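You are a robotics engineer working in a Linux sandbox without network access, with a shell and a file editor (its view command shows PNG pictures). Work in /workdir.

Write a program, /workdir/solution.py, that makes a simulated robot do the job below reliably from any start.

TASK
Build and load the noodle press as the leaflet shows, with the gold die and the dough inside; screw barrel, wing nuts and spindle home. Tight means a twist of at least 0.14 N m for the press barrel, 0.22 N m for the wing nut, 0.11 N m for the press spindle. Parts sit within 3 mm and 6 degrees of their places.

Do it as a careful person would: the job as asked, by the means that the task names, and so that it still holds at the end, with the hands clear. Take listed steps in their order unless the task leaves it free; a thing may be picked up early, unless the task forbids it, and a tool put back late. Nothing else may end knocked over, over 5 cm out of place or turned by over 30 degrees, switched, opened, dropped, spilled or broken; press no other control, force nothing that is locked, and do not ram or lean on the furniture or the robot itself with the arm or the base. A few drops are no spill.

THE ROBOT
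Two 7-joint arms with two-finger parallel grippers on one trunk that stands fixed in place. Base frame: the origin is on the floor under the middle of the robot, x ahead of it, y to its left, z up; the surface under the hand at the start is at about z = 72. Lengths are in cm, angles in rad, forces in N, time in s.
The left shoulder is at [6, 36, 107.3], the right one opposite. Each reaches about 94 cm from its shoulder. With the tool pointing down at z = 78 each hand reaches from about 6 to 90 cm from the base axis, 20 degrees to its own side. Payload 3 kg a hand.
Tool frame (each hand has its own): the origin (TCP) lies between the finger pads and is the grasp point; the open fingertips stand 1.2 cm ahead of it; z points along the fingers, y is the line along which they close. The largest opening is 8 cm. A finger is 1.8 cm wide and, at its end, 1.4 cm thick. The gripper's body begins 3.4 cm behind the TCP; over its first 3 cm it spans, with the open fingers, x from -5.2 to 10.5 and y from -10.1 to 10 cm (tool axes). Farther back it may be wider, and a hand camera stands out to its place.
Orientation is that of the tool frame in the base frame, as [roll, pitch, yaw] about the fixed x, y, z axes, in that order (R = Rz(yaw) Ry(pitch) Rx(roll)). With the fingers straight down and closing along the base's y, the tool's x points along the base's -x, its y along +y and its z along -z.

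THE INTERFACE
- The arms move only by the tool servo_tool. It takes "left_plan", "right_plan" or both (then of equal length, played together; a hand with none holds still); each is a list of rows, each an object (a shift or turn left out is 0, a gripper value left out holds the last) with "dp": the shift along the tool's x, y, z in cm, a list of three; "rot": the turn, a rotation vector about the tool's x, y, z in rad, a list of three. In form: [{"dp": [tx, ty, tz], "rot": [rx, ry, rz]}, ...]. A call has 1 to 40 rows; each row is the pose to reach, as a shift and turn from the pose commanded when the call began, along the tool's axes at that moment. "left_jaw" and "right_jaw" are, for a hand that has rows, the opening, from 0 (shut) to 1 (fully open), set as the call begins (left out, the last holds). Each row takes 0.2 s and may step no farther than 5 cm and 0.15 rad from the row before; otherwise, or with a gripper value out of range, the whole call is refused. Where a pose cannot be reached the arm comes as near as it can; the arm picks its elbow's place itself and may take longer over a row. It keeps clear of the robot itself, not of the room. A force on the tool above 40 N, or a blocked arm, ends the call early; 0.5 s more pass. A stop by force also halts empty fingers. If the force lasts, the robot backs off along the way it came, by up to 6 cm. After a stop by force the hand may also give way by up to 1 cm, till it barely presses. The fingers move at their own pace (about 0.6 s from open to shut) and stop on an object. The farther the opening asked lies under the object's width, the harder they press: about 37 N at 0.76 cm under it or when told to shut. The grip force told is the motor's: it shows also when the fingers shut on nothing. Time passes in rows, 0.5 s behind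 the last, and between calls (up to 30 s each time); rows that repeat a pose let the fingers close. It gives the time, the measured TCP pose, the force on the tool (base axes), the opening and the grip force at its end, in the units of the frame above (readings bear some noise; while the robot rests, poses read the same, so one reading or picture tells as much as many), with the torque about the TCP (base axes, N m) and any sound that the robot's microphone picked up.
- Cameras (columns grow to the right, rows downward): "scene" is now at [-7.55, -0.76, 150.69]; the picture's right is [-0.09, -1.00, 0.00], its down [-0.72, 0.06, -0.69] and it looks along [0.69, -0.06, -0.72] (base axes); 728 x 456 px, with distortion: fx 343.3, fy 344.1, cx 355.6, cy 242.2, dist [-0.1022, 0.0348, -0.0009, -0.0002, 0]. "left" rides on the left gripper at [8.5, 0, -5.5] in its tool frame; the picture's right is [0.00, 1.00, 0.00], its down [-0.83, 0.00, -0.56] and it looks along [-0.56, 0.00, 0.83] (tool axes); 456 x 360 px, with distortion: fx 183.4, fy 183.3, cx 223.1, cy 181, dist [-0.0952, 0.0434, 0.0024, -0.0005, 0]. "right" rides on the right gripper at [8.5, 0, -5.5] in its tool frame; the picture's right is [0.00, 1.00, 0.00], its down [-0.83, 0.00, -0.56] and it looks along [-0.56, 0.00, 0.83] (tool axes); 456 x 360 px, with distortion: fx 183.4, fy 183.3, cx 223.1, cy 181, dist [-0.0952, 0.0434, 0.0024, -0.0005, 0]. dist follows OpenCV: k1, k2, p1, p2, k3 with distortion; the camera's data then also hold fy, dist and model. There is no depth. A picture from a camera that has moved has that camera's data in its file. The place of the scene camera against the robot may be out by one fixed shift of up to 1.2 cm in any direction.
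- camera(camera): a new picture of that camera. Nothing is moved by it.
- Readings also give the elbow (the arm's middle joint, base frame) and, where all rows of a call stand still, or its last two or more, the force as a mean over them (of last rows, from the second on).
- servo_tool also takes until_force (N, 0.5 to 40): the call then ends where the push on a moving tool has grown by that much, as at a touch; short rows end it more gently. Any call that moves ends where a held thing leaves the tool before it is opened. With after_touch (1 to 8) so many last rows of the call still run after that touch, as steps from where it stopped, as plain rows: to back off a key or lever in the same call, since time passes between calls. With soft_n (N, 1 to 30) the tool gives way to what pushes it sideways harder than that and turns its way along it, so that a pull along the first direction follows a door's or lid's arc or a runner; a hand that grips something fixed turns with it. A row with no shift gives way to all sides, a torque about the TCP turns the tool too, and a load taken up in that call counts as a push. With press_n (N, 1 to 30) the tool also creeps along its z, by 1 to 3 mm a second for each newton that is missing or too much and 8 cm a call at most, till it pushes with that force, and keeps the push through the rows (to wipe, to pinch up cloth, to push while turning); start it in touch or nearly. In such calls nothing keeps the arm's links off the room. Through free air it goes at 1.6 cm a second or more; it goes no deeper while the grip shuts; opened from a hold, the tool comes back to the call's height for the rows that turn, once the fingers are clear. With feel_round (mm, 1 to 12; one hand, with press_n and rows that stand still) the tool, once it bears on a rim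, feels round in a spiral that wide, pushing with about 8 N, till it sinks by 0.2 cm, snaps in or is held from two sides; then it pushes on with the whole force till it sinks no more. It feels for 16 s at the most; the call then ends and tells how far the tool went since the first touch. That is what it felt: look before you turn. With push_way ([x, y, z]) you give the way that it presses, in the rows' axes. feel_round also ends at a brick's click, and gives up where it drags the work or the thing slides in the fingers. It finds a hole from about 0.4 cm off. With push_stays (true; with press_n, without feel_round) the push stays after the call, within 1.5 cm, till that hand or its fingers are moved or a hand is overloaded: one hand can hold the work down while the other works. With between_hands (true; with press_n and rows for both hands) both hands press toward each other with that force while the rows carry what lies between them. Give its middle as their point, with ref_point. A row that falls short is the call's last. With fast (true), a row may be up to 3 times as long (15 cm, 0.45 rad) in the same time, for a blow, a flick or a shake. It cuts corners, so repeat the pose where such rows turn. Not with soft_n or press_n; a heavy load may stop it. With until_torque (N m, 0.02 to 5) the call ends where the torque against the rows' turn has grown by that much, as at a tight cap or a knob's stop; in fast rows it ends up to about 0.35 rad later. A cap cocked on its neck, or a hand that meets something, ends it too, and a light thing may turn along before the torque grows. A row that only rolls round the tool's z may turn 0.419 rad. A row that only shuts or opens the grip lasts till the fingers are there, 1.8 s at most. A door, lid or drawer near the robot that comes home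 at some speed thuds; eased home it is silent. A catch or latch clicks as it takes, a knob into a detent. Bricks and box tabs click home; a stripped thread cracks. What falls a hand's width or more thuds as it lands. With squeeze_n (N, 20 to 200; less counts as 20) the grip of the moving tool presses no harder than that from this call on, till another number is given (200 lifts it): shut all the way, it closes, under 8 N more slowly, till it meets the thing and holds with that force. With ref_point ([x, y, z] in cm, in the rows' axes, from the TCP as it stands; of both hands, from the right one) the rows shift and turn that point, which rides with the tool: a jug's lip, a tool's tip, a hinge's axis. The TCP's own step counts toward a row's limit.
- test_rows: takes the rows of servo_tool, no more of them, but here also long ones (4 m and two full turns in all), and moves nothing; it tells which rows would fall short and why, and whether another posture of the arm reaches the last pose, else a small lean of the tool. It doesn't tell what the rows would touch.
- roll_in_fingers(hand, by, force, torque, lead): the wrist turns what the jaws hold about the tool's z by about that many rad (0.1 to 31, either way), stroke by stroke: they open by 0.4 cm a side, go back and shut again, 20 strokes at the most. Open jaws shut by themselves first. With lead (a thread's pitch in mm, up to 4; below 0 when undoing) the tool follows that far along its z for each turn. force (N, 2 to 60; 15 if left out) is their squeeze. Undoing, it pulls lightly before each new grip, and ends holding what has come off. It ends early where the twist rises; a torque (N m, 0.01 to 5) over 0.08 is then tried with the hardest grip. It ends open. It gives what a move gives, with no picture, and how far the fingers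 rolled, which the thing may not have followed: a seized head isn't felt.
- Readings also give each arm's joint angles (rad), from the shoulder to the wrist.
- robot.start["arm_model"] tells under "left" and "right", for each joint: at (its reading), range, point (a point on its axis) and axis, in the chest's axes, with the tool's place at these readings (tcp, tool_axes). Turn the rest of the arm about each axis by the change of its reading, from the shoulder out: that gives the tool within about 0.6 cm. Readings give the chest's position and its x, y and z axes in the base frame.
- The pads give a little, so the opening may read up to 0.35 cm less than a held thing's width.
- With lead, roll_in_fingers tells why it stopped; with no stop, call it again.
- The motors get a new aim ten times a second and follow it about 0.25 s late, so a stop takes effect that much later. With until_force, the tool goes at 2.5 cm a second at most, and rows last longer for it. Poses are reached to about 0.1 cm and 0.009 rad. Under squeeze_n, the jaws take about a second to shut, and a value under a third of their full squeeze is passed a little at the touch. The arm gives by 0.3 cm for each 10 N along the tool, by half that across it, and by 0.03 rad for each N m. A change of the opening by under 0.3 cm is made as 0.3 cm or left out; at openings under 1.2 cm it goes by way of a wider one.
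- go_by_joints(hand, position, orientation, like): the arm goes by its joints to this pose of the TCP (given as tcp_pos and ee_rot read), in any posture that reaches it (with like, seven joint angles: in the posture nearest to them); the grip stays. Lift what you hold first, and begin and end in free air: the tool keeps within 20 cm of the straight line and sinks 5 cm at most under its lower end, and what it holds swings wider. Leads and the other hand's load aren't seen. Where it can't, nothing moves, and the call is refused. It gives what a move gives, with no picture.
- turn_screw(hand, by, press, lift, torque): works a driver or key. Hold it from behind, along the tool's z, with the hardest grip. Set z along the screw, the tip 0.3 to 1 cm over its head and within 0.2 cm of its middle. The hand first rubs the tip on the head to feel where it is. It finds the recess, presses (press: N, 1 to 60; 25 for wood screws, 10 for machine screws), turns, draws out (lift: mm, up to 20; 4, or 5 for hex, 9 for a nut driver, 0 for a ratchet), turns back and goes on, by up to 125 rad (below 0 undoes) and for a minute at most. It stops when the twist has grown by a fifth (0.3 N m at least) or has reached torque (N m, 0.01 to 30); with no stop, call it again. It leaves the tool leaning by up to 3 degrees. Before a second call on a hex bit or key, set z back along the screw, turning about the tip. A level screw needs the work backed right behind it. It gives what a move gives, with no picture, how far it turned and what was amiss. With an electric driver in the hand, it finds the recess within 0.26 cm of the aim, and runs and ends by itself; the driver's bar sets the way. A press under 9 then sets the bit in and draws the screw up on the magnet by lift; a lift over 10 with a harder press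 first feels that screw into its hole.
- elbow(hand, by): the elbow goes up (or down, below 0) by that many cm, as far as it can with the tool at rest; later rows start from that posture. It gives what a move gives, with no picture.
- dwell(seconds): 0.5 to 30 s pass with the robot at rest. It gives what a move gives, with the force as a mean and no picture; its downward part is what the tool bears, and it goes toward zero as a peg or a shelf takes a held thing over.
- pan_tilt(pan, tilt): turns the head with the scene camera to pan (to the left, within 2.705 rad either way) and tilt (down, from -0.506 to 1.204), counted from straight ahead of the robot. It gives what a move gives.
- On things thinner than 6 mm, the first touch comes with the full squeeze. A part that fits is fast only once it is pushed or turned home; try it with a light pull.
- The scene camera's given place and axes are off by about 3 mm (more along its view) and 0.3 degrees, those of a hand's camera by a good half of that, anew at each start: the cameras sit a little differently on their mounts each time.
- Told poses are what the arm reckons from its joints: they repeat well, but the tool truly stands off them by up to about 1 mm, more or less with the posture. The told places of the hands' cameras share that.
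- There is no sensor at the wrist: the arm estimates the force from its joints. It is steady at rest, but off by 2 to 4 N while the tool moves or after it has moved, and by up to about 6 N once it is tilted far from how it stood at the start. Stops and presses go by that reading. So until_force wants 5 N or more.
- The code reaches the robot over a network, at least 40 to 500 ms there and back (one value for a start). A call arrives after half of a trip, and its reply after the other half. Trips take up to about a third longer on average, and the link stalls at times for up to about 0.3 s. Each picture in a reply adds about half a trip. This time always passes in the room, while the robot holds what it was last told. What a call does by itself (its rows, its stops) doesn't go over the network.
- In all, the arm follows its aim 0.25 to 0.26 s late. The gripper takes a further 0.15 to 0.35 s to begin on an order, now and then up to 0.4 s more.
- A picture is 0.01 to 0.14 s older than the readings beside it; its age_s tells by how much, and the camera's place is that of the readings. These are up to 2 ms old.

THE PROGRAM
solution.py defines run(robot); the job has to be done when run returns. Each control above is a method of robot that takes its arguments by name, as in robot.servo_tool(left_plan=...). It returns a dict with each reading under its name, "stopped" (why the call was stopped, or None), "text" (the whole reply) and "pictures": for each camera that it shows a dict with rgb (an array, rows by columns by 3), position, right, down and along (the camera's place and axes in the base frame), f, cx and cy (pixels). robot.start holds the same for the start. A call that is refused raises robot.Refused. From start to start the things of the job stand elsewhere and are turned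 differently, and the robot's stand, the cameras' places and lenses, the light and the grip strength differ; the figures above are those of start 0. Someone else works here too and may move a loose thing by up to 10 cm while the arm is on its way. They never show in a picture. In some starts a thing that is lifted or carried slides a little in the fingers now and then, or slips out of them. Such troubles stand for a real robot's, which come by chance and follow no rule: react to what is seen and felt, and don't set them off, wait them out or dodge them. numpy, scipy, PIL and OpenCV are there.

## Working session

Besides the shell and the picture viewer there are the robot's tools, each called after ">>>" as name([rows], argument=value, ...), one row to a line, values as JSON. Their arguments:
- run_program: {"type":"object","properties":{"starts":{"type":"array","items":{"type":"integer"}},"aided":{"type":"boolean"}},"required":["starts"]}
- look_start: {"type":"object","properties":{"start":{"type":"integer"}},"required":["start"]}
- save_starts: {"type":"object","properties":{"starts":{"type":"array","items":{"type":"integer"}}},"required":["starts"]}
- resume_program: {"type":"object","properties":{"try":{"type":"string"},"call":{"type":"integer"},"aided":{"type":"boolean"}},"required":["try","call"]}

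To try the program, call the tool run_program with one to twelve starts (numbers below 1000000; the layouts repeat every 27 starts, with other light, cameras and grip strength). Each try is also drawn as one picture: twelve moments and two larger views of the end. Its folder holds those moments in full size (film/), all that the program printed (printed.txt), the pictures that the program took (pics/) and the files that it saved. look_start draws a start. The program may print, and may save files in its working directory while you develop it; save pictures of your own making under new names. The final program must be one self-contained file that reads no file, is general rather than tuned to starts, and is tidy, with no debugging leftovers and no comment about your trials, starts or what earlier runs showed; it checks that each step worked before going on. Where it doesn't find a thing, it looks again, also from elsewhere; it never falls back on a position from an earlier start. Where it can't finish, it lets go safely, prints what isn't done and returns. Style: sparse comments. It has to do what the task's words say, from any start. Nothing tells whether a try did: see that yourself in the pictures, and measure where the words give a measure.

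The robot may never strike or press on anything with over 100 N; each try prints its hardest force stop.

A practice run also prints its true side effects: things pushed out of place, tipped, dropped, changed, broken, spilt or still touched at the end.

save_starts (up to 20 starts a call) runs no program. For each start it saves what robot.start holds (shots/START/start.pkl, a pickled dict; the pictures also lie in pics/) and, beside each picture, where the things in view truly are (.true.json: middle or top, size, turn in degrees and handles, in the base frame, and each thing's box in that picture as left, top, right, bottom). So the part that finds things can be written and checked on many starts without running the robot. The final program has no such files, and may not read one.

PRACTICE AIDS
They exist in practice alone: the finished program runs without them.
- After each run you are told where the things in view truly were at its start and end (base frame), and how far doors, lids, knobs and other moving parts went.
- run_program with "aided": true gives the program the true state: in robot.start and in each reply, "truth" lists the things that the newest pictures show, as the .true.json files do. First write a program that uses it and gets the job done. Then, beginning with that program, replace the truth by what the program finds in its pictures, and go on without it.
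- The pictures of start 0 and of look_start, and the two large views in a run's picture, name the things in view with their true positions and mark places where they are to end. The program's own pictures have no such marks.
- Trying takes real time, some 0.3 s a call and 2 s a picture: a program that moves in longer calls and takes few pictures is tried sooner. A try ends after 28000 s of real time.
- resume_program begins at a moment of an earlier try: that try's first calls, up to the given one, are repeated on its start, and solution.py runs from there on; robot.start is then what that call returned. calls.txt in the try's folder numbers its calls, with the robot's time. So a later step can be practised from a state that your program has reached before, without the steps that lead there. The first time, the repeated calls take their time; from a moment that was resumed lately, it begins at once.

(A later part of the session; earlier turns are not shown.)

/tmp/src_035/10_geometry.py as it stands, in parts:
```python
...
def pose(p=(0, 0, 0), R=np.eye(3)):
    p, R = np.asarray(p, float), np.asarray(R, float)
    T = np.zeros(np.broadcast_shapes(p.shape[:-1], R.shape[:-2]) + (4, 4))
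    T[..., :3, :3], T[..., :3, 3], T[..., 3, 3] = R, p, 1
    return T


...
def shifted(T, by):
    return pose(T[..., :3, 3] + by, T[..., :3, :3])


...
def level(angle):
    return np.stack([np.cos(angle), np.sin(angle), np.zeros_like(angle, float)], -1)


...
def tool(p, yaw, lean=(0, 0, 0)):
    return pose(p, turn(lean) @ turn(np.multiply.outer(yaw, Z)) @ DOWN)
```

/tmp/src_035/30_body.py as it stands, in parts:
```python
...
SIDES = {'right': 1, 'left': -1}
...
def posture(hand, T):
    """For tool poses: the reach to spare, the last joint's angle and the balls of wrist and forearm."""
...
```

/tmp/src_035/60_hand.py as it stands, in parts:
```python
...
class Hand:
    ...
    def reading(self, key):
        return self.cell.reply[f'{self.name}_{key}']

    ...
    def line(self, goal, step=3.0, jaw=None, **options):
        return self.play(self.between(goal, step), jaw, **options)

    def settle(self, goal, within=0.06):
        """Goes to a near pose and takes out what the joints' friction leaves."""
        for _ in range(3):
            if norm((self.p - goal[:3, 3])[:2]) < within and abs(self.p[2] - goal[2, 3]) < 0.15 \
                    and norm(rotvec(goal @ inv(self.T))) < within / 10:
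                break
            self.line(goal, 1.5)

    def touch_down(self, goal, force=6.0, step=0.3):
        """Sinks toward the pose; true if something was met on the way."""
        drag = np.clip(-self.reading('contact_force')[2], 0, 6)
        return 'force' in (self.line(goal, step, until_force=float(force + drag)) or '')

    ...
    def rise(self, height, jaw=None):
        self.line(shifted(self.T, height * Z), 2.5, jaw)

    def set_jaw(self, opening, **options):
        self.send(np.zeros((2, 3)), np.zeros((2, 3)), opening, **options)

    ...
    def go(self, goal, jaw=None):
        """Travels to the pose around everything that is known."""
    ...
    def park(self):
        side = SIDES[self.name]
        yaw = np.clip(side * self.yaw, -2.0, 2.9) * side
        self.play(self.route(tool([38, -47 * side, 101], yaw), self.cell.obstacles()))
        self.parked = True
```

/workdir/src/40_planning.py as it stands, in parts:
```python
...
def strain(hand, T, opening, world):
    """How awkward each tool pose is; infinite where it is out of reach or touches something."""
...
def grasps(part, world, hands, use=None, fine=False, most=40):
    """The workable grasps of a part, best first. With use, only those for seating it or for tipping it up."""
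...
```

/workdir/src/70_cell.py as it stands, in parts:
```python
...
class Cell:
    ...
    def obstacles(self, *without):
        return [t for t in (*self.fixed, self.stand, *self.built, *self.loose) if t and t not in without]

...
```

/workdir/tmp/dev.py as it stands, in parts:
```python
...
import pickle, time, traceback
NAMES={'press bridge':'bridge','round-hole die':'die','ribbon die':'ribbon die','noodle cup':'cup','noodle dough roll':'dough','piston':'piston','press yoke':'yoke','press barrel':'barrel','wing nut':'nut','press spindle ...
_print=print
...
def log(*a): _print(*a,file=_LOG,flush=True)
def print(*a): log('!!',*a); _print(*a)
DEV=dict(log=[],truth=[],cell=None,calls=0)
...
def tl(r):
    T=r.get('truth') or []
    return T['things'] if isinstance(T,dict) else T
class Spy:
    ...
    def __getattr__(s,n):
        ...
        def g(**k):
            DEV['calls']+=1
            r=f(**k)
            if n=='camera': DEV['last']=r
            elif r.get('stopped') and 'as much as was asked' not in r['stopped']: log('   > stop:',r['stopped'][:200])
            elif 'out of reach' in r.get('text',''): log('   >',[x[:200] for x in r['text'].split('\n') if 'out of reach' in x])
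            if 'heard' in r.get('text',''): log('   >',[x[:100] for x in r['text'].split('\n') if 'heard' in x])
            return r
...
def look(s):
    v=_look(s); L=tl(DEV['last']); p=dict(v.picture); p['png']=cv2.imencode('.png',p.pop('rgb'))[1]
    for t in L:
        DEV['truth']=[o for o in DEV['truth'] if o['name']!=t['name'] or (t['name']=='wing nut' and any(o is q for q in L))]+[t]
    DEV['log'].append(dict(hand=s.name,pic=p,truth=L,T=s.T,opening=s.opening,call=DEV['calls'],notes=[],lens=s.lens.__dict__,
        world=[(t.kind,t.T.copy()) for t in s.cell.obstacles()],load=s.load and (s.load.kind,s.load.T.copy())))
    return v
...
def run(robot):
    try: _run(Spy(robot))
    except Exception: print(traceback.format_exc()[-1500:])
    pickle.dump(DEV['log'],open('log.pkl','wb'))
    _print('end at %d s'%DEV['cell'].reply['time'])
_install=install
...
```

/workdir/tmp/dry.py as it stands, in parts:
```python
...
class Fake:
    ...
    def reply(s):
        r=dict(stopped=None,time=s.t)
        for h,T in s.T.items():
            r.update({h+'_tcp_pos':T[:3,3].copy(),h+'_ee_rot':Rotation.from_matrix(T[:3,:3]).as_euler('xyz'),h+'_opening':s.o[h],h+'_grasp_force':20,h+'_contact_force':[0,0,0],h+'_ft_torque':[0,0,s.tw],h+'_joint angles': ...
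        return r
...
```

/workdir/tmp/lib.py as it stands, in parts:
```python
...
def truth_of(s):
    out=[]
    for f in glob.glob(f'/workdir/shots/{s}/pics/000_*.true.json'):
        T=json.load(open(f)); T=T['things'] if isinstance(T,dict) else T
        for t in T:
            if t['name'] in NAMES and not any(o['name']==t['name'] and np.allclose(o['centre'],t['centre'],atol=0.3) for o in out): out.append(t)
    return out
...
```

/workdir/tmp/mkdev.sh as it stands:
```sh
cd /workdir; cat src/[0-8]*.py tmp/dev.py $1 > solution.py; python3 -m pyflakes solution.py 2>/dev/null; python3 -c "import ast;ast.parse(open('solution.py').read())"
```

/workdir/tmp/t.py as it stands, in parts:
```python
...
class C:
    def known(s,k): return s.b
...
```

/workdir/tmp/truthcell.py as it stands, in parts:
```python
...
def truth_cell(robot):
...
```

```bash
cd /workdir && python3 - <<'E'
s=open('tmp/dev.py').read()
s=s.replace("            if n=='camera': DEV['last']=r\n","""            if n!='camera':
                hs=[h for h in SIDES if h+'_plan' in k or k.get('hand')==h]
                DEV.setdefault('readings',[]).append(dict(call=DEV['calls'],name=n,time=r['time'],stopped=r.get('stopped'),opts={a:(len(b) if a.endswith('_plan') else b) for a,b in k.items()},hand=hs[0] if hs else None,
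                    **({a:r[hs[0]+'_'+a] for a in ('tcp_pos','ee_rot','joint angles','elbow','contact_force','ft_torque','opening','grasp_force')} if hs else {})))
            if n=='camera': DEV['last']=r
""")
s=s.replace("    pickle.dump(DEV['log'],open('log.pkl','wb'))\n","    pickle.dump(DEV['log'],open('log.pkl','wb')); pickle.dump(DEV.get('readings'),open('readings.pkl','wb'))\n")
open('tmp/dev.py','w').write(s)
E
cat > tmp/x.py <<'E'
E
cat tmp/truthcell.py >> tmp/x.py
cat >> tmp/x.py <<'E'

def J(h,tag): log(tag,h.p,'q',np.array(h.reading('joint angles')),'elbow',np.array(h.reading('elbow')),'t %.0f'%h.cell.reply['time'])
def tr(h,name):
    h.look(); log('truth',[(t['centre'],t['yaw'],t['tilt']) for t in tl(DEV['last']) if NAMES.get(t['name'])==name])
def dough_test(cell):
    h=cell.hands['right']; d=cell.known('dough'); g=grasps(d,cell.obstacles(d),['right'],'seat')[0]
    h.go(shifted(g.T,5*Z),4.6); h.touch_down(g.T,8,0.45); h.settle(g.T)
    rng=np.random.default_rng(int(d.p[0]*10))
    for askeds in [(2.95,2.9,2.86,2.83)]*2+[(2.86,2.83,2.8)]*3+[(2.78,2.74)]*3:
        for asked in askeds:
            for sq,via in rng.permutation([(20,3.35),(200,3.35),(20,4.2)]):
                h.set_jaw(float(via),squeeze_n=float(sq)); o0=h.opening; t0=cell.reply['time']
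                h.set_jaw(asked); o1,f1,t1=h.opening,h.reading('grasp_force'),cell.reply['time']-t0
                cell.reply=cell.robot.dwell(seconds=0.5)
                log('D %.2f %d %.2f from %.2f -> %.2f %.1f in %.1f then %.2f %.1f'%(asked,sq,via,o0,o1,f1,t1,h.opening,h.reading('grasp_force')))
                if h.opening<2.45: h.set_jaw(4.6); h.rise(6); return
    h.set_jaw(4.6); h.rise(6)
def flip_test(cell):
    h=cell.hands['right']; rb=cell.robot
    def byj(T,like):
        try:
            cell.reply=rb.go_by_joints(hand=h.name,position=list(map(float,T[:3,3])),orientation=list(map(float,Rotation.from_matrix(T[:3,:3]).as_euler('xyz'))),like=like); log(cell.reply['text'][:300].replace('\n','|'))
        except rb.Refused as e: log('refused',e)
    def tryto(T,tag):
        try: h.go(T)
        except Trouble as e: log('trouble',e)
        J(h,tag)
    cell.loose=[]
    J(h,'start')
    for az in np.arange(0,6.28,0.785):
        for yaw in (az,az+np.pi):
            T=tool([62,-24,80],yaw,np.cross(level(np.array(az)),Z)*0.82)
            if np.isfinite(strain('right',T[None],4,cell.obstacles())[0]):
                tryto(T,'lean az %.1f'%az); tryto(tool([62,-24,86],0.),'up')
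    h.park(); J(h,'park')
    N=tool([52,-36,104],0.)
    tryto(N,'neutral'); q=h.reading('joint angles')
    byj(N,[2.7,0.1,-2.7,2.2,0,1,0]); J(h,'flipped')
    tryto(tool([73,3,96],0.),'far left'); tryto(tool([80,-40,85],0.),'far right')
    cell.reply=rb.elbow(hand='right',by=30); J(h,'elbow up')
    tryto(N,'neutral'); byj(N,[0,0,0,2.2,0,1,0]); J(h,'unflipped')
    tryto(tool([73,3,96],0.),'far left'); tryto(tool([80,-40,85],0.),'far right')
    cell.reply=rb.elbow(hand='right',by=-8); J(h,'elbow down')
    tryto(tool([73,-20,96],0.),'after'); tryto(tool([80,-40,85],0.),'far right')
    tryto(N,'neutral'); byj(N,[-2.7,0.1,2.7,2.2,0,1,0]); J(h,'flipped')
    tryto(tool([73,3,96],0.),'far left'); tryto(tool([80,-40,85],0.),'far right')
    tryto(tool([60,-30,104],1.5),'near'); byj(h.T,[0,0,0,2.2,0,1,-1.5]); J(h,'unflipped')
def drag_test(cell,y0):
    h=cell.hands['left']; cell.loose=[t for t in cell.loose if t.kind!='yoke']
    def at(x,y,z,yaw,lean=0.62):
        R=tool([0,0,0],yaw,np.cross(level(np.array(yaw)),Z)*lean)[:3,:3]
        return pose(np.array([x,y,z])-R@np.array([0.9,0,1.25]),R)
    for p,q in y0:
        T=at(*p); log('spare',posture('left',T)[0],strain('left',T[None],2,cell.obstacles()))
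        h.go(shifted(T,5*Z),2.0); tr(h,'yoke')
        h.touch_down(shifted(T,-0.8*Z),6,0.2); log('touch',h.p-T[:3,3],h.reading('contact_force'))
        goal=shifted(at(*q),(h.p[2]-T[2,3])*Z)
        s=h.line(goal,0.4,press_n=4,push_way=list(map(float,-h.T[2,:3]))); log('dragged',s,h.p-goal[:3,3],h.reading('contact_force'))
        h.rise(5); tr(h,'yoke')
def run(robot):
    try:
        cell=truth_cell(Spy(robot)); b=cell.known('bridge').p; d=[t for t in cell.loose if t.kind=='dough']
        L=tl(robot.start); cup=[t['centre'] for t in L if t['name']=='noodle cup']
        if cell.home[1]>1: drag_test(cell,[((89.9,18,73.4,-0.1),(89.3,11,73.4,-0.1)),((89.3,13,73.4,-0.2),(84,14.5,73.4,-0.2))])
        elif not d or cell.home[1]<-12: flip_test(cell)
        else: dough_test(cell)
    except Exception: print(traceback.format_exc()[-1500:])
    pickle.dump(DEV['log'],open('log.pkl','wb')); pickle.dump(DEV.get('readings'),open('readings.pkl','wb'))
E
bash tmp/mkdev.sh tmp/x.py; python3 - <<'E'
exec(open('/workdir/tmp/data.py').read())
for s in range(27):
    L=truth_of(s); print(s,[ (t['centre'],t['tilt']) for t in L if 'dough' in t['name']],[t['centre'] for t in L if 'board' in t['name']], [t['centre'] for t in L if 'bridge' in t['name']])
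E
```

```text
0 [([86.0, -14.4, 74.2], 0)] [[73.0, 2.0, 73.7]] [[82.0, 23.5, 74.6]]
1 [([56.1, -14.4, 73.6], 0)] [[73.0, -3.0, 73.7]] [[82.0, 18.5, 74.6]]
2 [([56.6, -29.9, 73.9], 16)] [[73.0, -3.0, 73.7]] [[64.5, 14.8, 74.4]]
3 [([85.4, -38.6, 73.6], 0)] [] [[82.0, 18.5, 74.6]]
4 [([73.1, -31.5, 74.2], 0)] [[73.0, -8.0, 73.7]] [[82.0, 13.5, 74.6]]
5 [([60.7, -10.9, 74.2], 0)] [[73.0, -8.0, 73.7]] [[82.0, 13.5, 74.6]]
6 [([64.6, -38.9, 73.6], 0)] [[73.0, -3.0, 73.7]] [[82.0, 18.5, 74.6]]
7 [([58.5, -31.3, 74.2], 0)] [[73.0, -8.0, 73.7]] [[82.0, 13.5, 74.6]]
8 [([85.0, -35.5, 73.6], 0)] [[73.0, 2.0, 73.7]] [[82.0, 23.5, 74.6]]
9 [([58.4, -31.0, 74.2], 0)] [[73.0, -3.0, 73.7]] [[83.0, 17.1, 74.6]]
10 [([60.6, -10.0, 74.2], 0)] [[73.0, -3.0, 73.7]] [[82.0, 18.5, 74.6]]
11 [([58.3, -23.2, 74.2], 0)] [[73.0, -3.0, 73.7]] [[82.0, 18.5, 74.6]]
12 [([60.2, -28.5, 74.2], 0)] [[73.0, -13.0, 73.7]] [[82.0, 8.5, 74.6]]
13 [([80.7, -34.1, 74.2], 0)] [[73.0, -3.0, 73.7]] [[80.0, 17.0, 74.1]]
14 [([74.1, -31.7, 74.2], 0)] [[73.0, -3.0, 73.7]] [[82.0, 18.5, 74.6]]
15 [([72.1, -20.0, 74.2], 0)] [[73.0, -3.0, 73.7]] [[82.0, 18.5, 74.6]]
16 [([67.9, -16.2, 74.2], 0)] [[73.0, -8.0, 73.7]] [[82.0, 13.5, 74.6]]
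17 [([60.8, -15.8, 74.2], 0)] [[73.0, -8.0, 73.7]] [[82.0, 13.5, 74.6]]
18 [([65.5, -22.6, 74.2], 0)] [[73.0, -3.0, 73.7]] [[82.0, 18.5, 74.6]]
19 [([70.1, -42.7, 73.6], 0)] [[73.0, -3.0, 73.7]] [[82.0, 18.5, 74.6]]
20 [([64.2, -10.2, 74.2], 0)] [[73.0, -3.0, 73.7]] [[82.0, 18.5, 74.6]]
21 [([67.2, -14.3, 74.2], 0)] [[73.0, -3.0, 73.7]] [[82.0, 18.5, 74.6]]
22 [([59.3, -11.9, 74.2], 0)] [[73.0, 2.0, 73.7]] [[82.0, 23.5, 74.6]]
23 [([68.2, -8.0, 74.2], 0)] [[73.0, -3.0, 73.7]] [[79.8, 17.2, 74.6]]
24 [([60.7, -8.4, 74.2], 0)] [[73.0, -8.0, 73.7]] [[82.0, 13.5, 74.6]]
25 [([71.8, -38.6, 73.4], 90)] [[73.0, -3.0, 73.7]] [[82.0, 18.5, 74.6]]
26 [([87.6, -10.9, 74.2], 0)] [[73.0, -8.0, 73.7]] [[82.0, 13.5, 74.6]]
```

```bash
cd /workdir; wc -l src/*.py solution.py; cat tmp/x.py; cat tmp/mkdev.sh
```

```text
    91 src/10_geometry.py
   146 src/20_shapes.py
    53 src/30_body.py
   331 src/40_planning.py
   175 src/50_view.py
   175 src/55_find.py
   191 src/60_hand.py
   208 src/70_cell.py
   277 src/75_handling.py
   236 src/80_steps.py
  2052 solution.py
  3935 total
def from_truth(L,y0=None):
    st=[t for t in L if t['name']=='noodle press kit board']
    y0=st[0]['centre'][1] if st else -3.0 if y0 is None else y0
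    q=spin(-np.pi/2)[:3,:3]
    W=[Thing('board',pose([73,y0,72.6],q)),Thing('rails',pose([78,y0+21.5,72.6],q)),Thing('block',pose([82.5,y0-26,72.6],q))]
    if not any(t['name']=='press stand' for t in L): W.append(Thing('stand',pose([77.5,y0,72.6],q)))
    for t in L:
        if 'leaflet' in t['name']: W.append(Thing('leaflet',pose([*t['centre'][:2],72],turn(Z*np.radians(t['yaw'])))@pose([0,-9.65,0])))
        k=NAMES.get(t['name'])
        if k in (None,'board') or 'yaw' not in t: continue
        c=np.array(t['centre'],float); yaw=np.radians(t['yaw']); tl=np.radians(t['tilt'])
        if k in (None,'board'): continue
        R=turn(Z*yaw)
        if k=='stand': c[2]=72.6
        elif t['tilt']>45:
            R=R@turn(X*tl)
            if k=='nut' and t['tilt']==90 and t['foot_top_z'][1]-t['foot_top_z'][0]>2.5: R=R@turn(Z*0.35)
        elif t['tilt']>0:
            if k in('yoke','bridge'): R=R@turn(Y*tl) if t['tilt']<10 or k=='bridge' and 0 else R@turn(X*tl)
            else:
                d=np.array([(c[0]-73)/15,(c[1]-y0)/32]); o=np.zeros(3); i=np.abs(d).argmax(); o[i]=np.sign(d[i])
                R=turn(np.cross(Z,o)*tl)@R
        W.append(Thing(k,pose(c,R)))
    return W

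def truth_cell(robot):
    cell=Cell(robot); L=list(tl(robot.start))
    for n,h in cell.hands.items():
        calibrate([View(robot.start['pictures'][n],h.T,h.opening,h.lens)])
    W=from_truth(L); DEV['truth']=L
    cell.fixed=[t for t in W if t.kind in FIXED[:4]]; cell.stand=[t for t in W if t.kind=='stand'][0]; cell.home=cell.stand.p.copy()
    cell.loose=[t for t in W if t.kind not in FIXED]
    return cell

def J(h,tag): log(tag,h.p,'q',np.array(h.reading('joint angles')),'elbow',np.array(h.reading('elbow')),'t %.0f'%h.cell.reply['time'])
def tr(h,name):
    h.look(); log('truth',[(t['centre'],t['yaw'],t['tilt']) for t in tl(DEV['last']) if NAMES.get(t['name'])==name])
def dough_test(cell):
    h=cell.hands['right']; d=cell.known('dough'); g=grasps(d,cell.obstacles(d),['right'],'seat')[0]
    h.go(shifted(g.T,5*Z),4.6); h.touch_down(g.T,8,0.45); h.settle(g.T)
    rng=np.random.default_rng(int(d.p[0]*10))
    for askeds in [(2.95,2.9,2.86,2.83)]*2+[(2.86,2.83,2.8)]*3+[(2.78,2.74)]*3:
        for asked in askeds:
            for sq,via in rng.permutation([(20,3.35),(200,3.35),(20,4.2)]):
                h.set_jaw(float(via),squeeze_n=float(sq)); o0=h.opening; t0=cell.reply['time']
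                h.set_jaw(asked); o1,f1,t1=h.opening,h.reading('grasp_force'),cell.reply['time']-t0
                cell.reply=cell.robot.dwell(seconds=0.5)
                log('D %.2f %d %.2f from %.2f -> %.2f %.1f in %.1f then %.2f %.1f'%(asked,sq,via,o0,o1,f1,t1,h.opening,h.reading('grasp_force')))
                if h.opening<2.45: h.set_jaw(4.6); h.rise(6); return
    h.set_jaw(4.6); h.rise(6)
def flip_test(cell):
    h=cell.hands['right']; rb=cell.robot
    def byj(T,like):
        try:
            cell.reply=rb.go_by_joints(hand=h.name,position=list(map(float,T[:3,3])),orientation=list(map(float,Rotation.from_matrix(T[:3,:3]).as_euler('xyz'))),like=like); log(cell.reply['text'][:300].replace('\n','|'))
        except rb.Refused as e: log('refused',e)
    def tryto(T,tag):
        try: h.go(T)
        except Trouble as e: log('trouble',e)
        J(h,tag)
    cell.loose=[]
    J(h,'start')
    for az in np.arange(0,6.28,0.785):
        for yaw in (az,az+np.pi):
            T=tool([62,-24,80],yaw,np.cross(level(np.array(az)),Z)*0.82)
            if np.isfinite(strain('right',T[None],4,cell.obstacles())[0]):
                tryto(T,'lean az %.1f'%az); tryto(tool([62,-24,86],0.),'up')
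    h.park(); J(h,'park')
    N=tool([52,-36,104],0.)
    tryto(N,'neutral'); q=h.reading('joint angles')
    byj(N,[2.7,0.1,-2.7,2.2,0,1,0]); J(h,'flipped')
    tryto(tool([73,3,96],0.),'far left'); tryto(tool([80,-40,85],0.),'far right')
    cell.reply=rb.elbow(hand='right',by=30); J(h,'elbow up')
    tryto(N,'neutral'); byj(N,[0,0,0,2.2,0,1,0]); J(h,'unflipped')
    tryto(tool([73,3,96],0.),'far left'); tryto(tool([80,-40,85],0.),'far right')
    cell.reply=rb.elbow(hand='right',by=-8); J(h,'elbow down')
    tryto(tool([73,-20,96],0.),'after'); tryto(tool([80,-40,85],0.),'far right')
    tryto(N,'neutral'); byj(N,[-2.7,0.1,2.7,2.2,0,1,0]); J(h,'flipped')
    tryto(tool([73,3,96],0.),'far left'); tryto(tool([80,-40,85],0.),'far right')
    tryto(tool([60,-30,104],1.5),'near'); byj(h.T,[0,0,0,2.2,0,1,-1.5]); J(h,'unflipped')
def drag_test(cell,y0):
    h=cell.hands['left']; cell.loose=[t for t in cell.loose if t.kind!='yoke']
    def at(x,y,z,yaw,lean=0.62):
        R=tool([0,0,0],yaw,np.cross(level(np.array(yaw)),Z)*lean)[:3,:3]
        return pose(np.array([x,y,z])-R@np.array([0.9,0,1.25]),R)
    for p,q in y0:
        T=at(*p); log('spare',posture('left',T)[0],strain('left',T[None],2,cell.obstacles()))
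        h.go(shifted(T,5*Z),2.0); tr(h,'yoke')
        h.touch_down(shifted(T,-0.8*Z),6,0.2); log('touch',h.p-T[:3,3],h.reading('contact_force'))
        goal=shifted(at(*q),(h.p[2]-T[2,3])*Z)
        s=h.line(goal,0.4,press_n=4,push_way=list(map(float,-h.T[2,:3]))); log('dragged',s,h.p-goal[:3,3],h.reading('contact_force'))
        h.rise(5); tr(h,'yoke')
def run(robot):
    try:
        cell=truth_cell(Spy(robot)); b=cell.known('bridge').p; d=[t for t in cell.loose if t.kind=='dough']
        L=tl(robot.start); cup=[t['centre'] for t in L if t['name']=='noodle cup']
        if cell.home[1]>1: drag_test(cell,[((89.9,18,73.4,-0.1),(89.3,11,73.4,-0.1)),((89.3,13,73.4,-0.2),(84,14.5,73.4,-0.2))])
        elif not d or cell.home[1]<-12: flip_test(cell)
        else: dough_test(cell)
    except Exception: print(traceback.format_exc()[-1500:])
    pickle.dump(DEV['log'],open('log.pkl','wb')); pickle.dump(DEV.get('readings'),open('readings.pkl','wb'))
cd /workdir; cat src/[0-8]*.py tmp/dev.py $1 > solution.py; python3 -m pyflakes solution.py 2>/dev/null; python3 -c "import ast;ast.parse(open('solution.py').read())"
```

>>> run_program(starts=[8,12,4,10,14,15,16,18], aided=true)

```text
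start 8: the program ran to its end; ended at 32 s after 13 calls; force stops 0; side effects: noodle stand is still touched; picture: runs/037_start8/film.png
truly, at the start (base frame, cm): press bridge middle [82.0, 23.5, 74.6], turned -90.0 degrees; round-hole die middle [73.2, 21.8, 73.1], turned 156.0 degrees; noodle cup middle [70.0, -26.5, 74.4], turned 54.0 degrees; noodle dough roll middle [85.0, -35.5, 73.6], turned -170.0 degrees; piston middle [62.4, -12.1, 74.1], turned -114.0 degrees; press yoke middle [89.7, 13.7, 72.9], turned 84.0 degrees; press barrel middle [61.0, -24.6, 75.5], turned -76.0 degrees; wing nut middle [69.6, 1.1, 73.4], turned -90.0 degrees; wing nut middle [74.6, -15.8, 73.4], turned -3.0 degrees; press spindle middle [85.4, -14.9, 74.5], turned -117.0 degrees; ribbon die middle [64.0, 27.0, 73.1], turned -90.0 degrees; press stand middle [77.5, 2.0, 81.7], turned -90.0 degrees; noodle press kit board middle [73.0, 2.0, 73.7], turned -90.0 degrees
truly, at the end (base frame, cm): press bridge middle [81.7, 21.3, 74.6], turned -101.0 degrees; round-hole die middle [73.2, 21.8, 73.1], turned 156.0 degrees; noodle cup middle [70.0, -26.5, 74.4], turned 54.0 degrees; noodle dough roll middle [85.0, -35.5, 73.6], turned -170.0 degrees; piston middle [62.4, -12.1, 74.1], turned -114.0 degrees; press yoke middle [93.8, 9.9, 72.6], turned 92.0 degrees; press barrel middle [61.0, -24.6, 75.5], turned -76.0 degrees; wing nut middle [69.2, 1.2, 73.4], turned -80.0 degrees; wing nut middle [74.9, -15.8, 73.4], turned -2.0 degrees; press spindle middle [85.4, -14.9, 74.5], turned -117.0 degrees; press stand middle [75.7, 1.8, 81.8], turned -80.0 degrees; noodle press kit board middle [73.0, 2.0, 73.7], turned -90.0 degrees; noodle press leaflet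 middle [107.9, 9.3, 85.3], turned -97.0 degrees; ribbon die middle [64.0, 27.0, 73.1], turned -90.0 degrees; table drawer twelve middle [21.7, -70.3, 67.1], slid to 0.0 (shut 0.0, open 27.0); small tier middle [78.5, 20.0, 35.4], turned -90.0 degrees
truly, parts that move: table drawer twelve slides from 0 (shut) to 270 (open) mm: 0 at the start, 0 to 0 on the way, 0 at the end

start 12: the program ran to its end; ended at 102 s after 34 calls; force stops 0; side effects: none; picture: runs/037_start12/film.png
truly, at the start (base frame, cm): press bridge middle [82.0, 8.5, 74.6], turned -90.0 degrees; round-hole die middle [62.7, -1.2, 73.1], turned 38.0 degrees; noodle cup middle [56.9, -13.8, 74.2], turned -114.0 degrees; noodle dough roll middle [60.2, -28.5, 74.2], turned -160.0 degrees; piston middle [79.4, -29.4, 74.1], turned -173.0 degrees; press yoke middle [68.9, 7.5, 73.2], turned 12.0 degrees; press barrel middle [74.9, -53.3, 74.9], turned 133.0 degrees; wing nut middle [68.4, -14.7, 73.4], turned 103.0 degrees; wing nut middle [58.8, -6.1, 73.4], turned 174.0 degrees; press spindle middle [84.9, -49.6, 73.9], turned -167.0 degrees; ribbon die middle [64.0, 12.0, 73.1], turned -90.0 degrees; press stand middle [77.5, -13.0, 81.7], turned -90.0 degrees; noodle press kit board middle [73.0, -13.0, 73.7], turned -90.0 degrees
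truly, at the end (base frame, cm): press bridge middle [82.0, 8.5, 74.6], turned -90.0 degrees; round-hole die middle [62.7, -1.2, 73.1], turned 38.0 degrees; noodle cup middle [56.9, -13.8, 74.2], turned -114.0 degrees; noodle dough roll middle [60.2, -28.5, 74.2], turned -160.0 degrees; piston middle [79.4, -29.4, 74.1], turned -173.0 degrees; press yoke middle [68.9, 7.5, 73.2], turned 12.0 degrees; press barrel middle [74.9, -53.3, 74.9], turned 133.0 degrees; wing nut middle [68.4, -14.7, 73.4], turned 103.0 degrees; wing nut middle [58.8, -6.1, 73.4], turned 174.0 degrees; press spindle middle [84.9, -49.6, 73.9], turned -167.0 degrees; noodle press kit board middle [73.0, -13.0, 73.7], turned -90.0 degrees; press stand middle [77.5, -13.0, 81.7], turned -90.0 degrees

start 4: the program ran to its end; ended at 281 s after 212 calls; force stops 0; side effects: none; picture: runs/037_start4/film.png
truly, at the start (base frame, cm): press bridge middle [82.0, 13.5, 74.6], turned -90.0 degrees; round-hole die middle [62.4, 0.1, 73.1], turned 101.0 degrees; noodle cup middle [70.8, -41.3, 74.2], turned -74.0 degrees; noodle dough roll middle [73.1, -31.5, 74.2], turned 106.0 degrees; piston middle [56.9, -26.1, 73.8], turned 178.0 degrees; press yoke middle [65.8, 5.4, 73.2], turned -87.0 degrees; press barrel middle [89.0, -11.6, 75.4], turned 101.0 degrees; wing nut middle [87.3, -4.2, 73.4], turned 174.0 degrees; wing nut middle [59.9, -16.1, 73.4], turned -155.0 degrees; press spindle middle [61.8, -8.7, 74.5], turned -58.0 degrees; ribbon die middle [64.0, 17.0, 73.1], turned -90.0 degrees; noodle press kit board middle [73.0, -8.0, 73.7], turned -90.0 degrees; press stand middle [77.5, -8.0, 81.7], turned -90.0 degrees
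truly, at the end (base frame, cm): press bridge middle [82.0, 13.5, 74.6], turned -90.0 degrees; round-hole die middle [62.4, 0.1, 73.1], turned 101.0 degrees; noodle cup middle [70.8, -41.3, 74.2], turned -74.0 degrees; noodle dough roll middle [73.1, -31.5, 74.2], turned 110.0 degrees; piston middle [56.9, -26.1, 73.8], turned 178.0 degrees; press yoke middle [65.8, 5.4, 73.2], turned -87.0 degrees; press barrel middle [89.0, -11.6, 75.4], turned 102.0 degrees; wing nut middle [87.7, -4.2, 73.4], turned 174.0 degrees; wing nut middle [60.2, -16.0, 73.4], turned -155.0 degrees; press spindle middle [61.8, -8.7, 74.5], turned -58.0 degrees; noodle press kit board middle [73.0, -8.0, 73.7], turned -90.0 degrees; press stand middle [77.5, -8.0, 81.7], turned -90.0 degrees; noodle press leaflet middle [106.9, -2.3, 85.3], turned -98.0 degrees

start 10: the program ran to its end; ended at 323 s after 213 calls; force stops 0; side effects: none; picture: runs/037_start10/film.png
truly, at the start (base frame, cm): press bridge middle [82.0, 18.5, 74.6], turned -90.0 degrees; round-hole die middle [67.9, -0.1, 73.1], turned -175.0 degrees; noodle cup middle [60.8, -28.8, 74.4], turned -52.0 degrees; noodle dough roll middle [60.6, -10.0, 74.2], turned 176.0 degrees; piston middle [68.8, -34.5, 74.1], turned 101.0 degrees; press yoke middle [69.1, 16.6, 74.3], turned -35.0 degrees; press barrel middle [89.9, -32.8, 75.2], turned 19.0 degrees; wing nut middle [64.4, 5.7, 73.4], turned 82.0 degrees; wing nut middle [59.1, -36.3, 72.7], turned -34.0 degrees; press spindle middle [76.5, -30.0, 74.5], turned 163.0 degrees; ribbon die middle [64.0, 22.0, 73.1], turned -90.0 degrees; noodle press kit board middle [73.0, -3.0, 73.7], turned -90.0 degrees; press stand middle [77.5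, -3.0, 81.7], turned -90.0 degrees
truly, at the end (base frame, cm): press bridge middle [82.0, 18.5, 74.6], turned -90.0 degrees; round-hole die middle [67.9, -0.1, 73.1], turned -175.0 degrees; noodle cup middle [60.8, -28.8, 74.4], turned -52.0 degrees; noodle dough roll middle [60.6, -10.0, 74.2], turned -174.0 degrees; piston middle [68.8, -34.5, 74.1], turned 101.0 degrees; press yoke middle [69.1, 16.6, 74.3], turned -35.0 degrees; press barrel middle [89.9, -32.8, 75.2], turned 19.0 degrees; wing nut middle [64.4, 5.4, 73.4], turned 82.0 degrees; wing nut middle [59.1, -36.3, 72.7], turned -34.0 degrees; press spindle middle [76.5, -30.0, 74.5], turned 163.0 degrees; noodle press kit board middle [73.0, -3.0, 73.7], turned -90.0 degrees; press stand middle [77.5, -3.0, 81.7], turned -90.0 degrees; ribbon die middle [64.0, 22.0, 73.1], turned -90.0 degrees; noodle press leaflet middle [102.8, 1.4, 85.3], turned -100.0 degrees

start 14: the program ran to its end; ended at 270 s after 213 calls; force stops 0; side effects: none; picture: runs/037_start14/film.png
truly, at the start (base frame, cm): press bridge middle [82.0, 18.5, 74.6], turned -90.0 degrees; round-hole die middle [62.8, 6.8, 73.1], turned 60.0 degrees; noodle cup middle [58.2, -35.9, 74.3], turned -144.0 degrees; noodle dough roll middle [74.1, -31.7, 74.2], turned -74.0 degrees; piston middle [63.3, -20.6, 74.1], turned 68.0 degrees; press yoke middle [73.0, 18.5, 74.4], turned -90.0 degrees; press barrel middle [71.0, -25.3, 75.5], turned 10.0 degrees; wing nut middle [67.4, -0.4, 73.4], turned 39.0 degrees; wing nut middle [56.4, -11.0, 72.8], turned 143.0 degrees; press spindle middle [91.0, -35.6, 73.9], turned 161.0 degrees; ribbon die middle [64.0, 22.0, 73.1], turned -90.0 degrees;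 noodle press kit board middle [73.0, -3.0, 73.7], turned -90.0 degrees; press stand middle [77.5, -3.0, 81.7], turned -90.0 degrees
truly, at the end (base frame, cm): press bridge middle [82.0, 18.5, 74.6], turned -90.0 degrees; round-hole die middle [62.8, 6.8, 73.1], turned 60.0 degrees; noodle cup middle [58.2, -36.0, 74.3], turned -144.0 degrees; noodle dough roll middle [74.1, -31.9, 74.2], turned -65.0 degrees; piston middle [63.3, -20.6, 74.1], turned 68.0 degrees; press yoke middle [73.0, 18.5, 74.4], turned -90.0 degrees; press barrel middle [71.0, -25.3, 75.5], turned 10.0 degrees; wing nut middle [67.6, -0.2, 73.4], turned 39.0 degrees; wing nut middle [56.4, -11.0, 72.8], turned 143.0 degrees; press spindle middle [91.0, -35.6, 73.9], turned 161.0 degrees; noodle press kit board middle [73.0, -3.0, 73.7], turned -90.0 degrees; press stand middle [77.5, -3.0, 81.7], turned -90.0 degrees; noodle press leaflet middle [100.4, -4.7, 85.3], turned -88.0 degrees

start 15: the program ran to its end; ended at 288 s after 212 calls; force stops 0; side effects: none; picture: runs/037_start15/film.png
truly, at the start (base frame, cm): press bridge middle [82.0, 18.5, 74.6], turned -90.0 degrees; round-hole die middle [64.0, 14.0, 73.1], turned -90.0 degrees; noodle cup middle [69.3, -37.1, 74.1], turned -113.0 degrees; noodle dough roll middle [72.1, -20.0, 74.2], turned 165.0 degrees; piston middle [83.9, -42.1, 73.5], turned -152.0 degrees; press yoke middle [65.7, 11.7, 74.0], turned -168.0 degrees; press barrel middle [84.1, -22.4, 75.5], turned -81.0 degrees; wing nut middle [65.2, 5.8, 73.4], turned -8.0 degrees; wing nut middle [78.1, -31.9, 73.4], turned -114.0 degrees; press spindle middle [87.9, -8.8, 74.5], turned -18.0 degrees; ribbon die middle [64.0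, 22.0, 73.1], turned -90.0 degrees; noodle press kit board middle [73.0, -3.0, 73.7], turned -90.0 degrees; press stand middle [77.5, -3.0, 81.7], turned -90.0 degrees
truly, at the end (base frame, cm): press bridge middle [82.0, 18.5, 74.6], turned -90.0 degrees; round-hole die middle [64.0, 14.1, 73.1], turned -90.0 degrees; noodle cup middle [69.3, -37.2, 74.1], turned -113.0 degrees; noodle dough roll middle [72.1, -20.0, 74.2], turned 157.0 degrees; piston middle [83.9, -42.1, 73.5], turned -152.0 degrees; press yoke middle [65.7, 11.5, 74.0], turned -169.0 degrees; press barrel middle [84.1, -22.4, 75.5], turned -81.0 degrees; wing nut middle [65.2, 5.8, 73.4], turned -8.0 degrees; wing nut middle [78.1, -31.9, 73.4], turned -115.0 degrees; press spindle middle [87.9, -8.8, 74.5], turned -17.0 degrees; noodle press kit board middle [73.0, -3.0, 73.7], turned -90.0 degrees; press stand middle [77.5, -3.0, 81.7], turned -90.0 degrees; noodle press leaflet middle [105.6, -4.6, 85.3], turned -99.0 degrees; ribbon die middle [64.0, 22.0, 73.1], turned -90.0 degrees

start 16: the program ran to its end; ended at 319 s after 212 calls; force stops 0; side effects: none; picture: runs/037_start16/film.png
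truly, at the start (base frame, cm): press bridge middle [82.0, 13.5, 74.6], turned -90.0 degrees; round-hole die middle [64.0, 9.0, 73.1], turned -90.0 degrees; noodle cup middle [64.8, -37.9, 74.4], turned -3.0 degrees; noodle dough roll middle [67.9, -16.2, 74.2], turned 104.0 degrees; piston middle [74.8, -32.7, 74.1], turned -163.0 degrees; press yoke middle [73.0, 13.5, 74.4], turned -90.0 degrees; press barrel middle [80.1, -39.4, 75.5], turned -177.0 degrees; wing nut middle [69.3, 7.1, 73.4], turned -88.0 degrees; wing nut middle [69.3, -23.4, 73.4], turned 53.0 degrees; press spindle middle [88.8, -43.4, 73.9], turned 33.0 degrees; ribbon die middle [64.0, 17.0, 73.1], turned -90.0 degrees; press stand middle [77.5, -8.0, 81.7], turned -90.0 degrees; noodle press kit board middle [73.0, -8.0, 73.7], turned -90.0 degrees
truly, at the end (base frame, cm): press bridge middle [82.0, 13.5, 74.6], turned -90.0 degrees; round-hole die middle [64.0, 9.0, 73.1], turned -90.0 degrees; noodle cup middle [64.8, -37.9, 74.4], turned -3.0 degrees; noodle dough roll middle [67.9, -16.2, 74.2], turned 110.0 degrees; piston middle [74.8, -32.7, 74.1], turned -163.0 degrees; press yoke middle [73.0, 13.5, 74.4], turned -90.0 degrees; press barrel middle [80.1, -39.4, 75.5], turned -177.0 degrees; wing nut middle [69.3, 7.4, 73.4], turned -88.0 degrees; wing nut middle [69.4, -23.2, 73.4], turned 53.0 degrees; press spindle middle [88.8, -43.4, 73.9], turned 33.0 degrees; noodle press kit board middle [73.0, -8.0, 73.7], turned -90.0 degrees; press stand middle [77.5, -8.0, 81.7], turned -90.0 degrees; ribbon die middle [64.0, 17.0, 73.1], turned -90.0 degrees; noodle press leaflet middle [105.9, -5.2, 85.3], turned -82.0 degrees

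start 18: the program ran to its end; ended at 286 s after 212 calls; force stops 0; side effects: noodle dough broken; picture: runs/037_start18/film.png
truly, at the start (base frame, cm): press bridge middle [82.0, 18.5, 74.6], turned -90.0 degrees; round-hole die middle [64.0, 0.6, 73.1], turned -58.0 degrees; noodle cup middle [68.2, -30.2, 74.4], turned -10.0 degrees; noodle dough roll middle [65.5, -22.6, 74.2], turned -33.0 degrees; piston middle [86.7, -36.1, 73.8], turned -15.0 degrees; press yoke middle [73.0, 18.5, 74.4], turned -90.0 degrees; press barrel middle [86.1, -20.7, 75.5], turned -18.0 degrees; wing nut middle [68.1, 9.2, 73.4], turned -91.0 degrees; wing nut middle [56.1, -22.4, 72.7], turned -132.0 degrees; press spindle middle [76.5, -34.3, 74.5], turned -138.0 degrees; ribbon die middle [64.0, 22.0, 73.1], turned -90.0 degrees; noodle press kit board middle [73.0, -3.0, 73.7], turned -90.0 degrees; press stand middle [77.5, -3.0, 81.7], turned -90.0 degrees
truly, at the end (base frame, cm): press bridge middle [82.0, 18.5, 74.6], turned -90.0 degrees; round-hole die middle [64.0, 0.6, 73.1], turned -58.0 degrees; noodle cup middle [68.2, -30.2, 74.4], turned -10.0 degrees; noodle dough roll middle [65.6, -22.5, 74.2], turned -24.0 degrees; piston middle [86.7, -36.1, 73.8], turned -15.0 degrees; press yoke middle [73.0, 18.5, 74.4], turned -90.0 degrees; press barrel middle [86.1, -20.7, 75.5], turned -18.0 degrees; wing nut middle [68.1, 9.5, 73.4], turned -91.0 degrees; wing nut middle [56.1, -22.4, 72.7], turned -132.0 degrees; press spindle middle [76.5, -34.3, 74.5], turned -139.0 degrees; noodle press kit board middle [73.0, -3.0, 73.7], turned -90.0 degrees; press stand middle [77.5, -3.0, 81.7], turned -90.0 degrees; noodle press leaflet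 middle [103.4, -3.9, 85.3], turned -83.0 degrees
```

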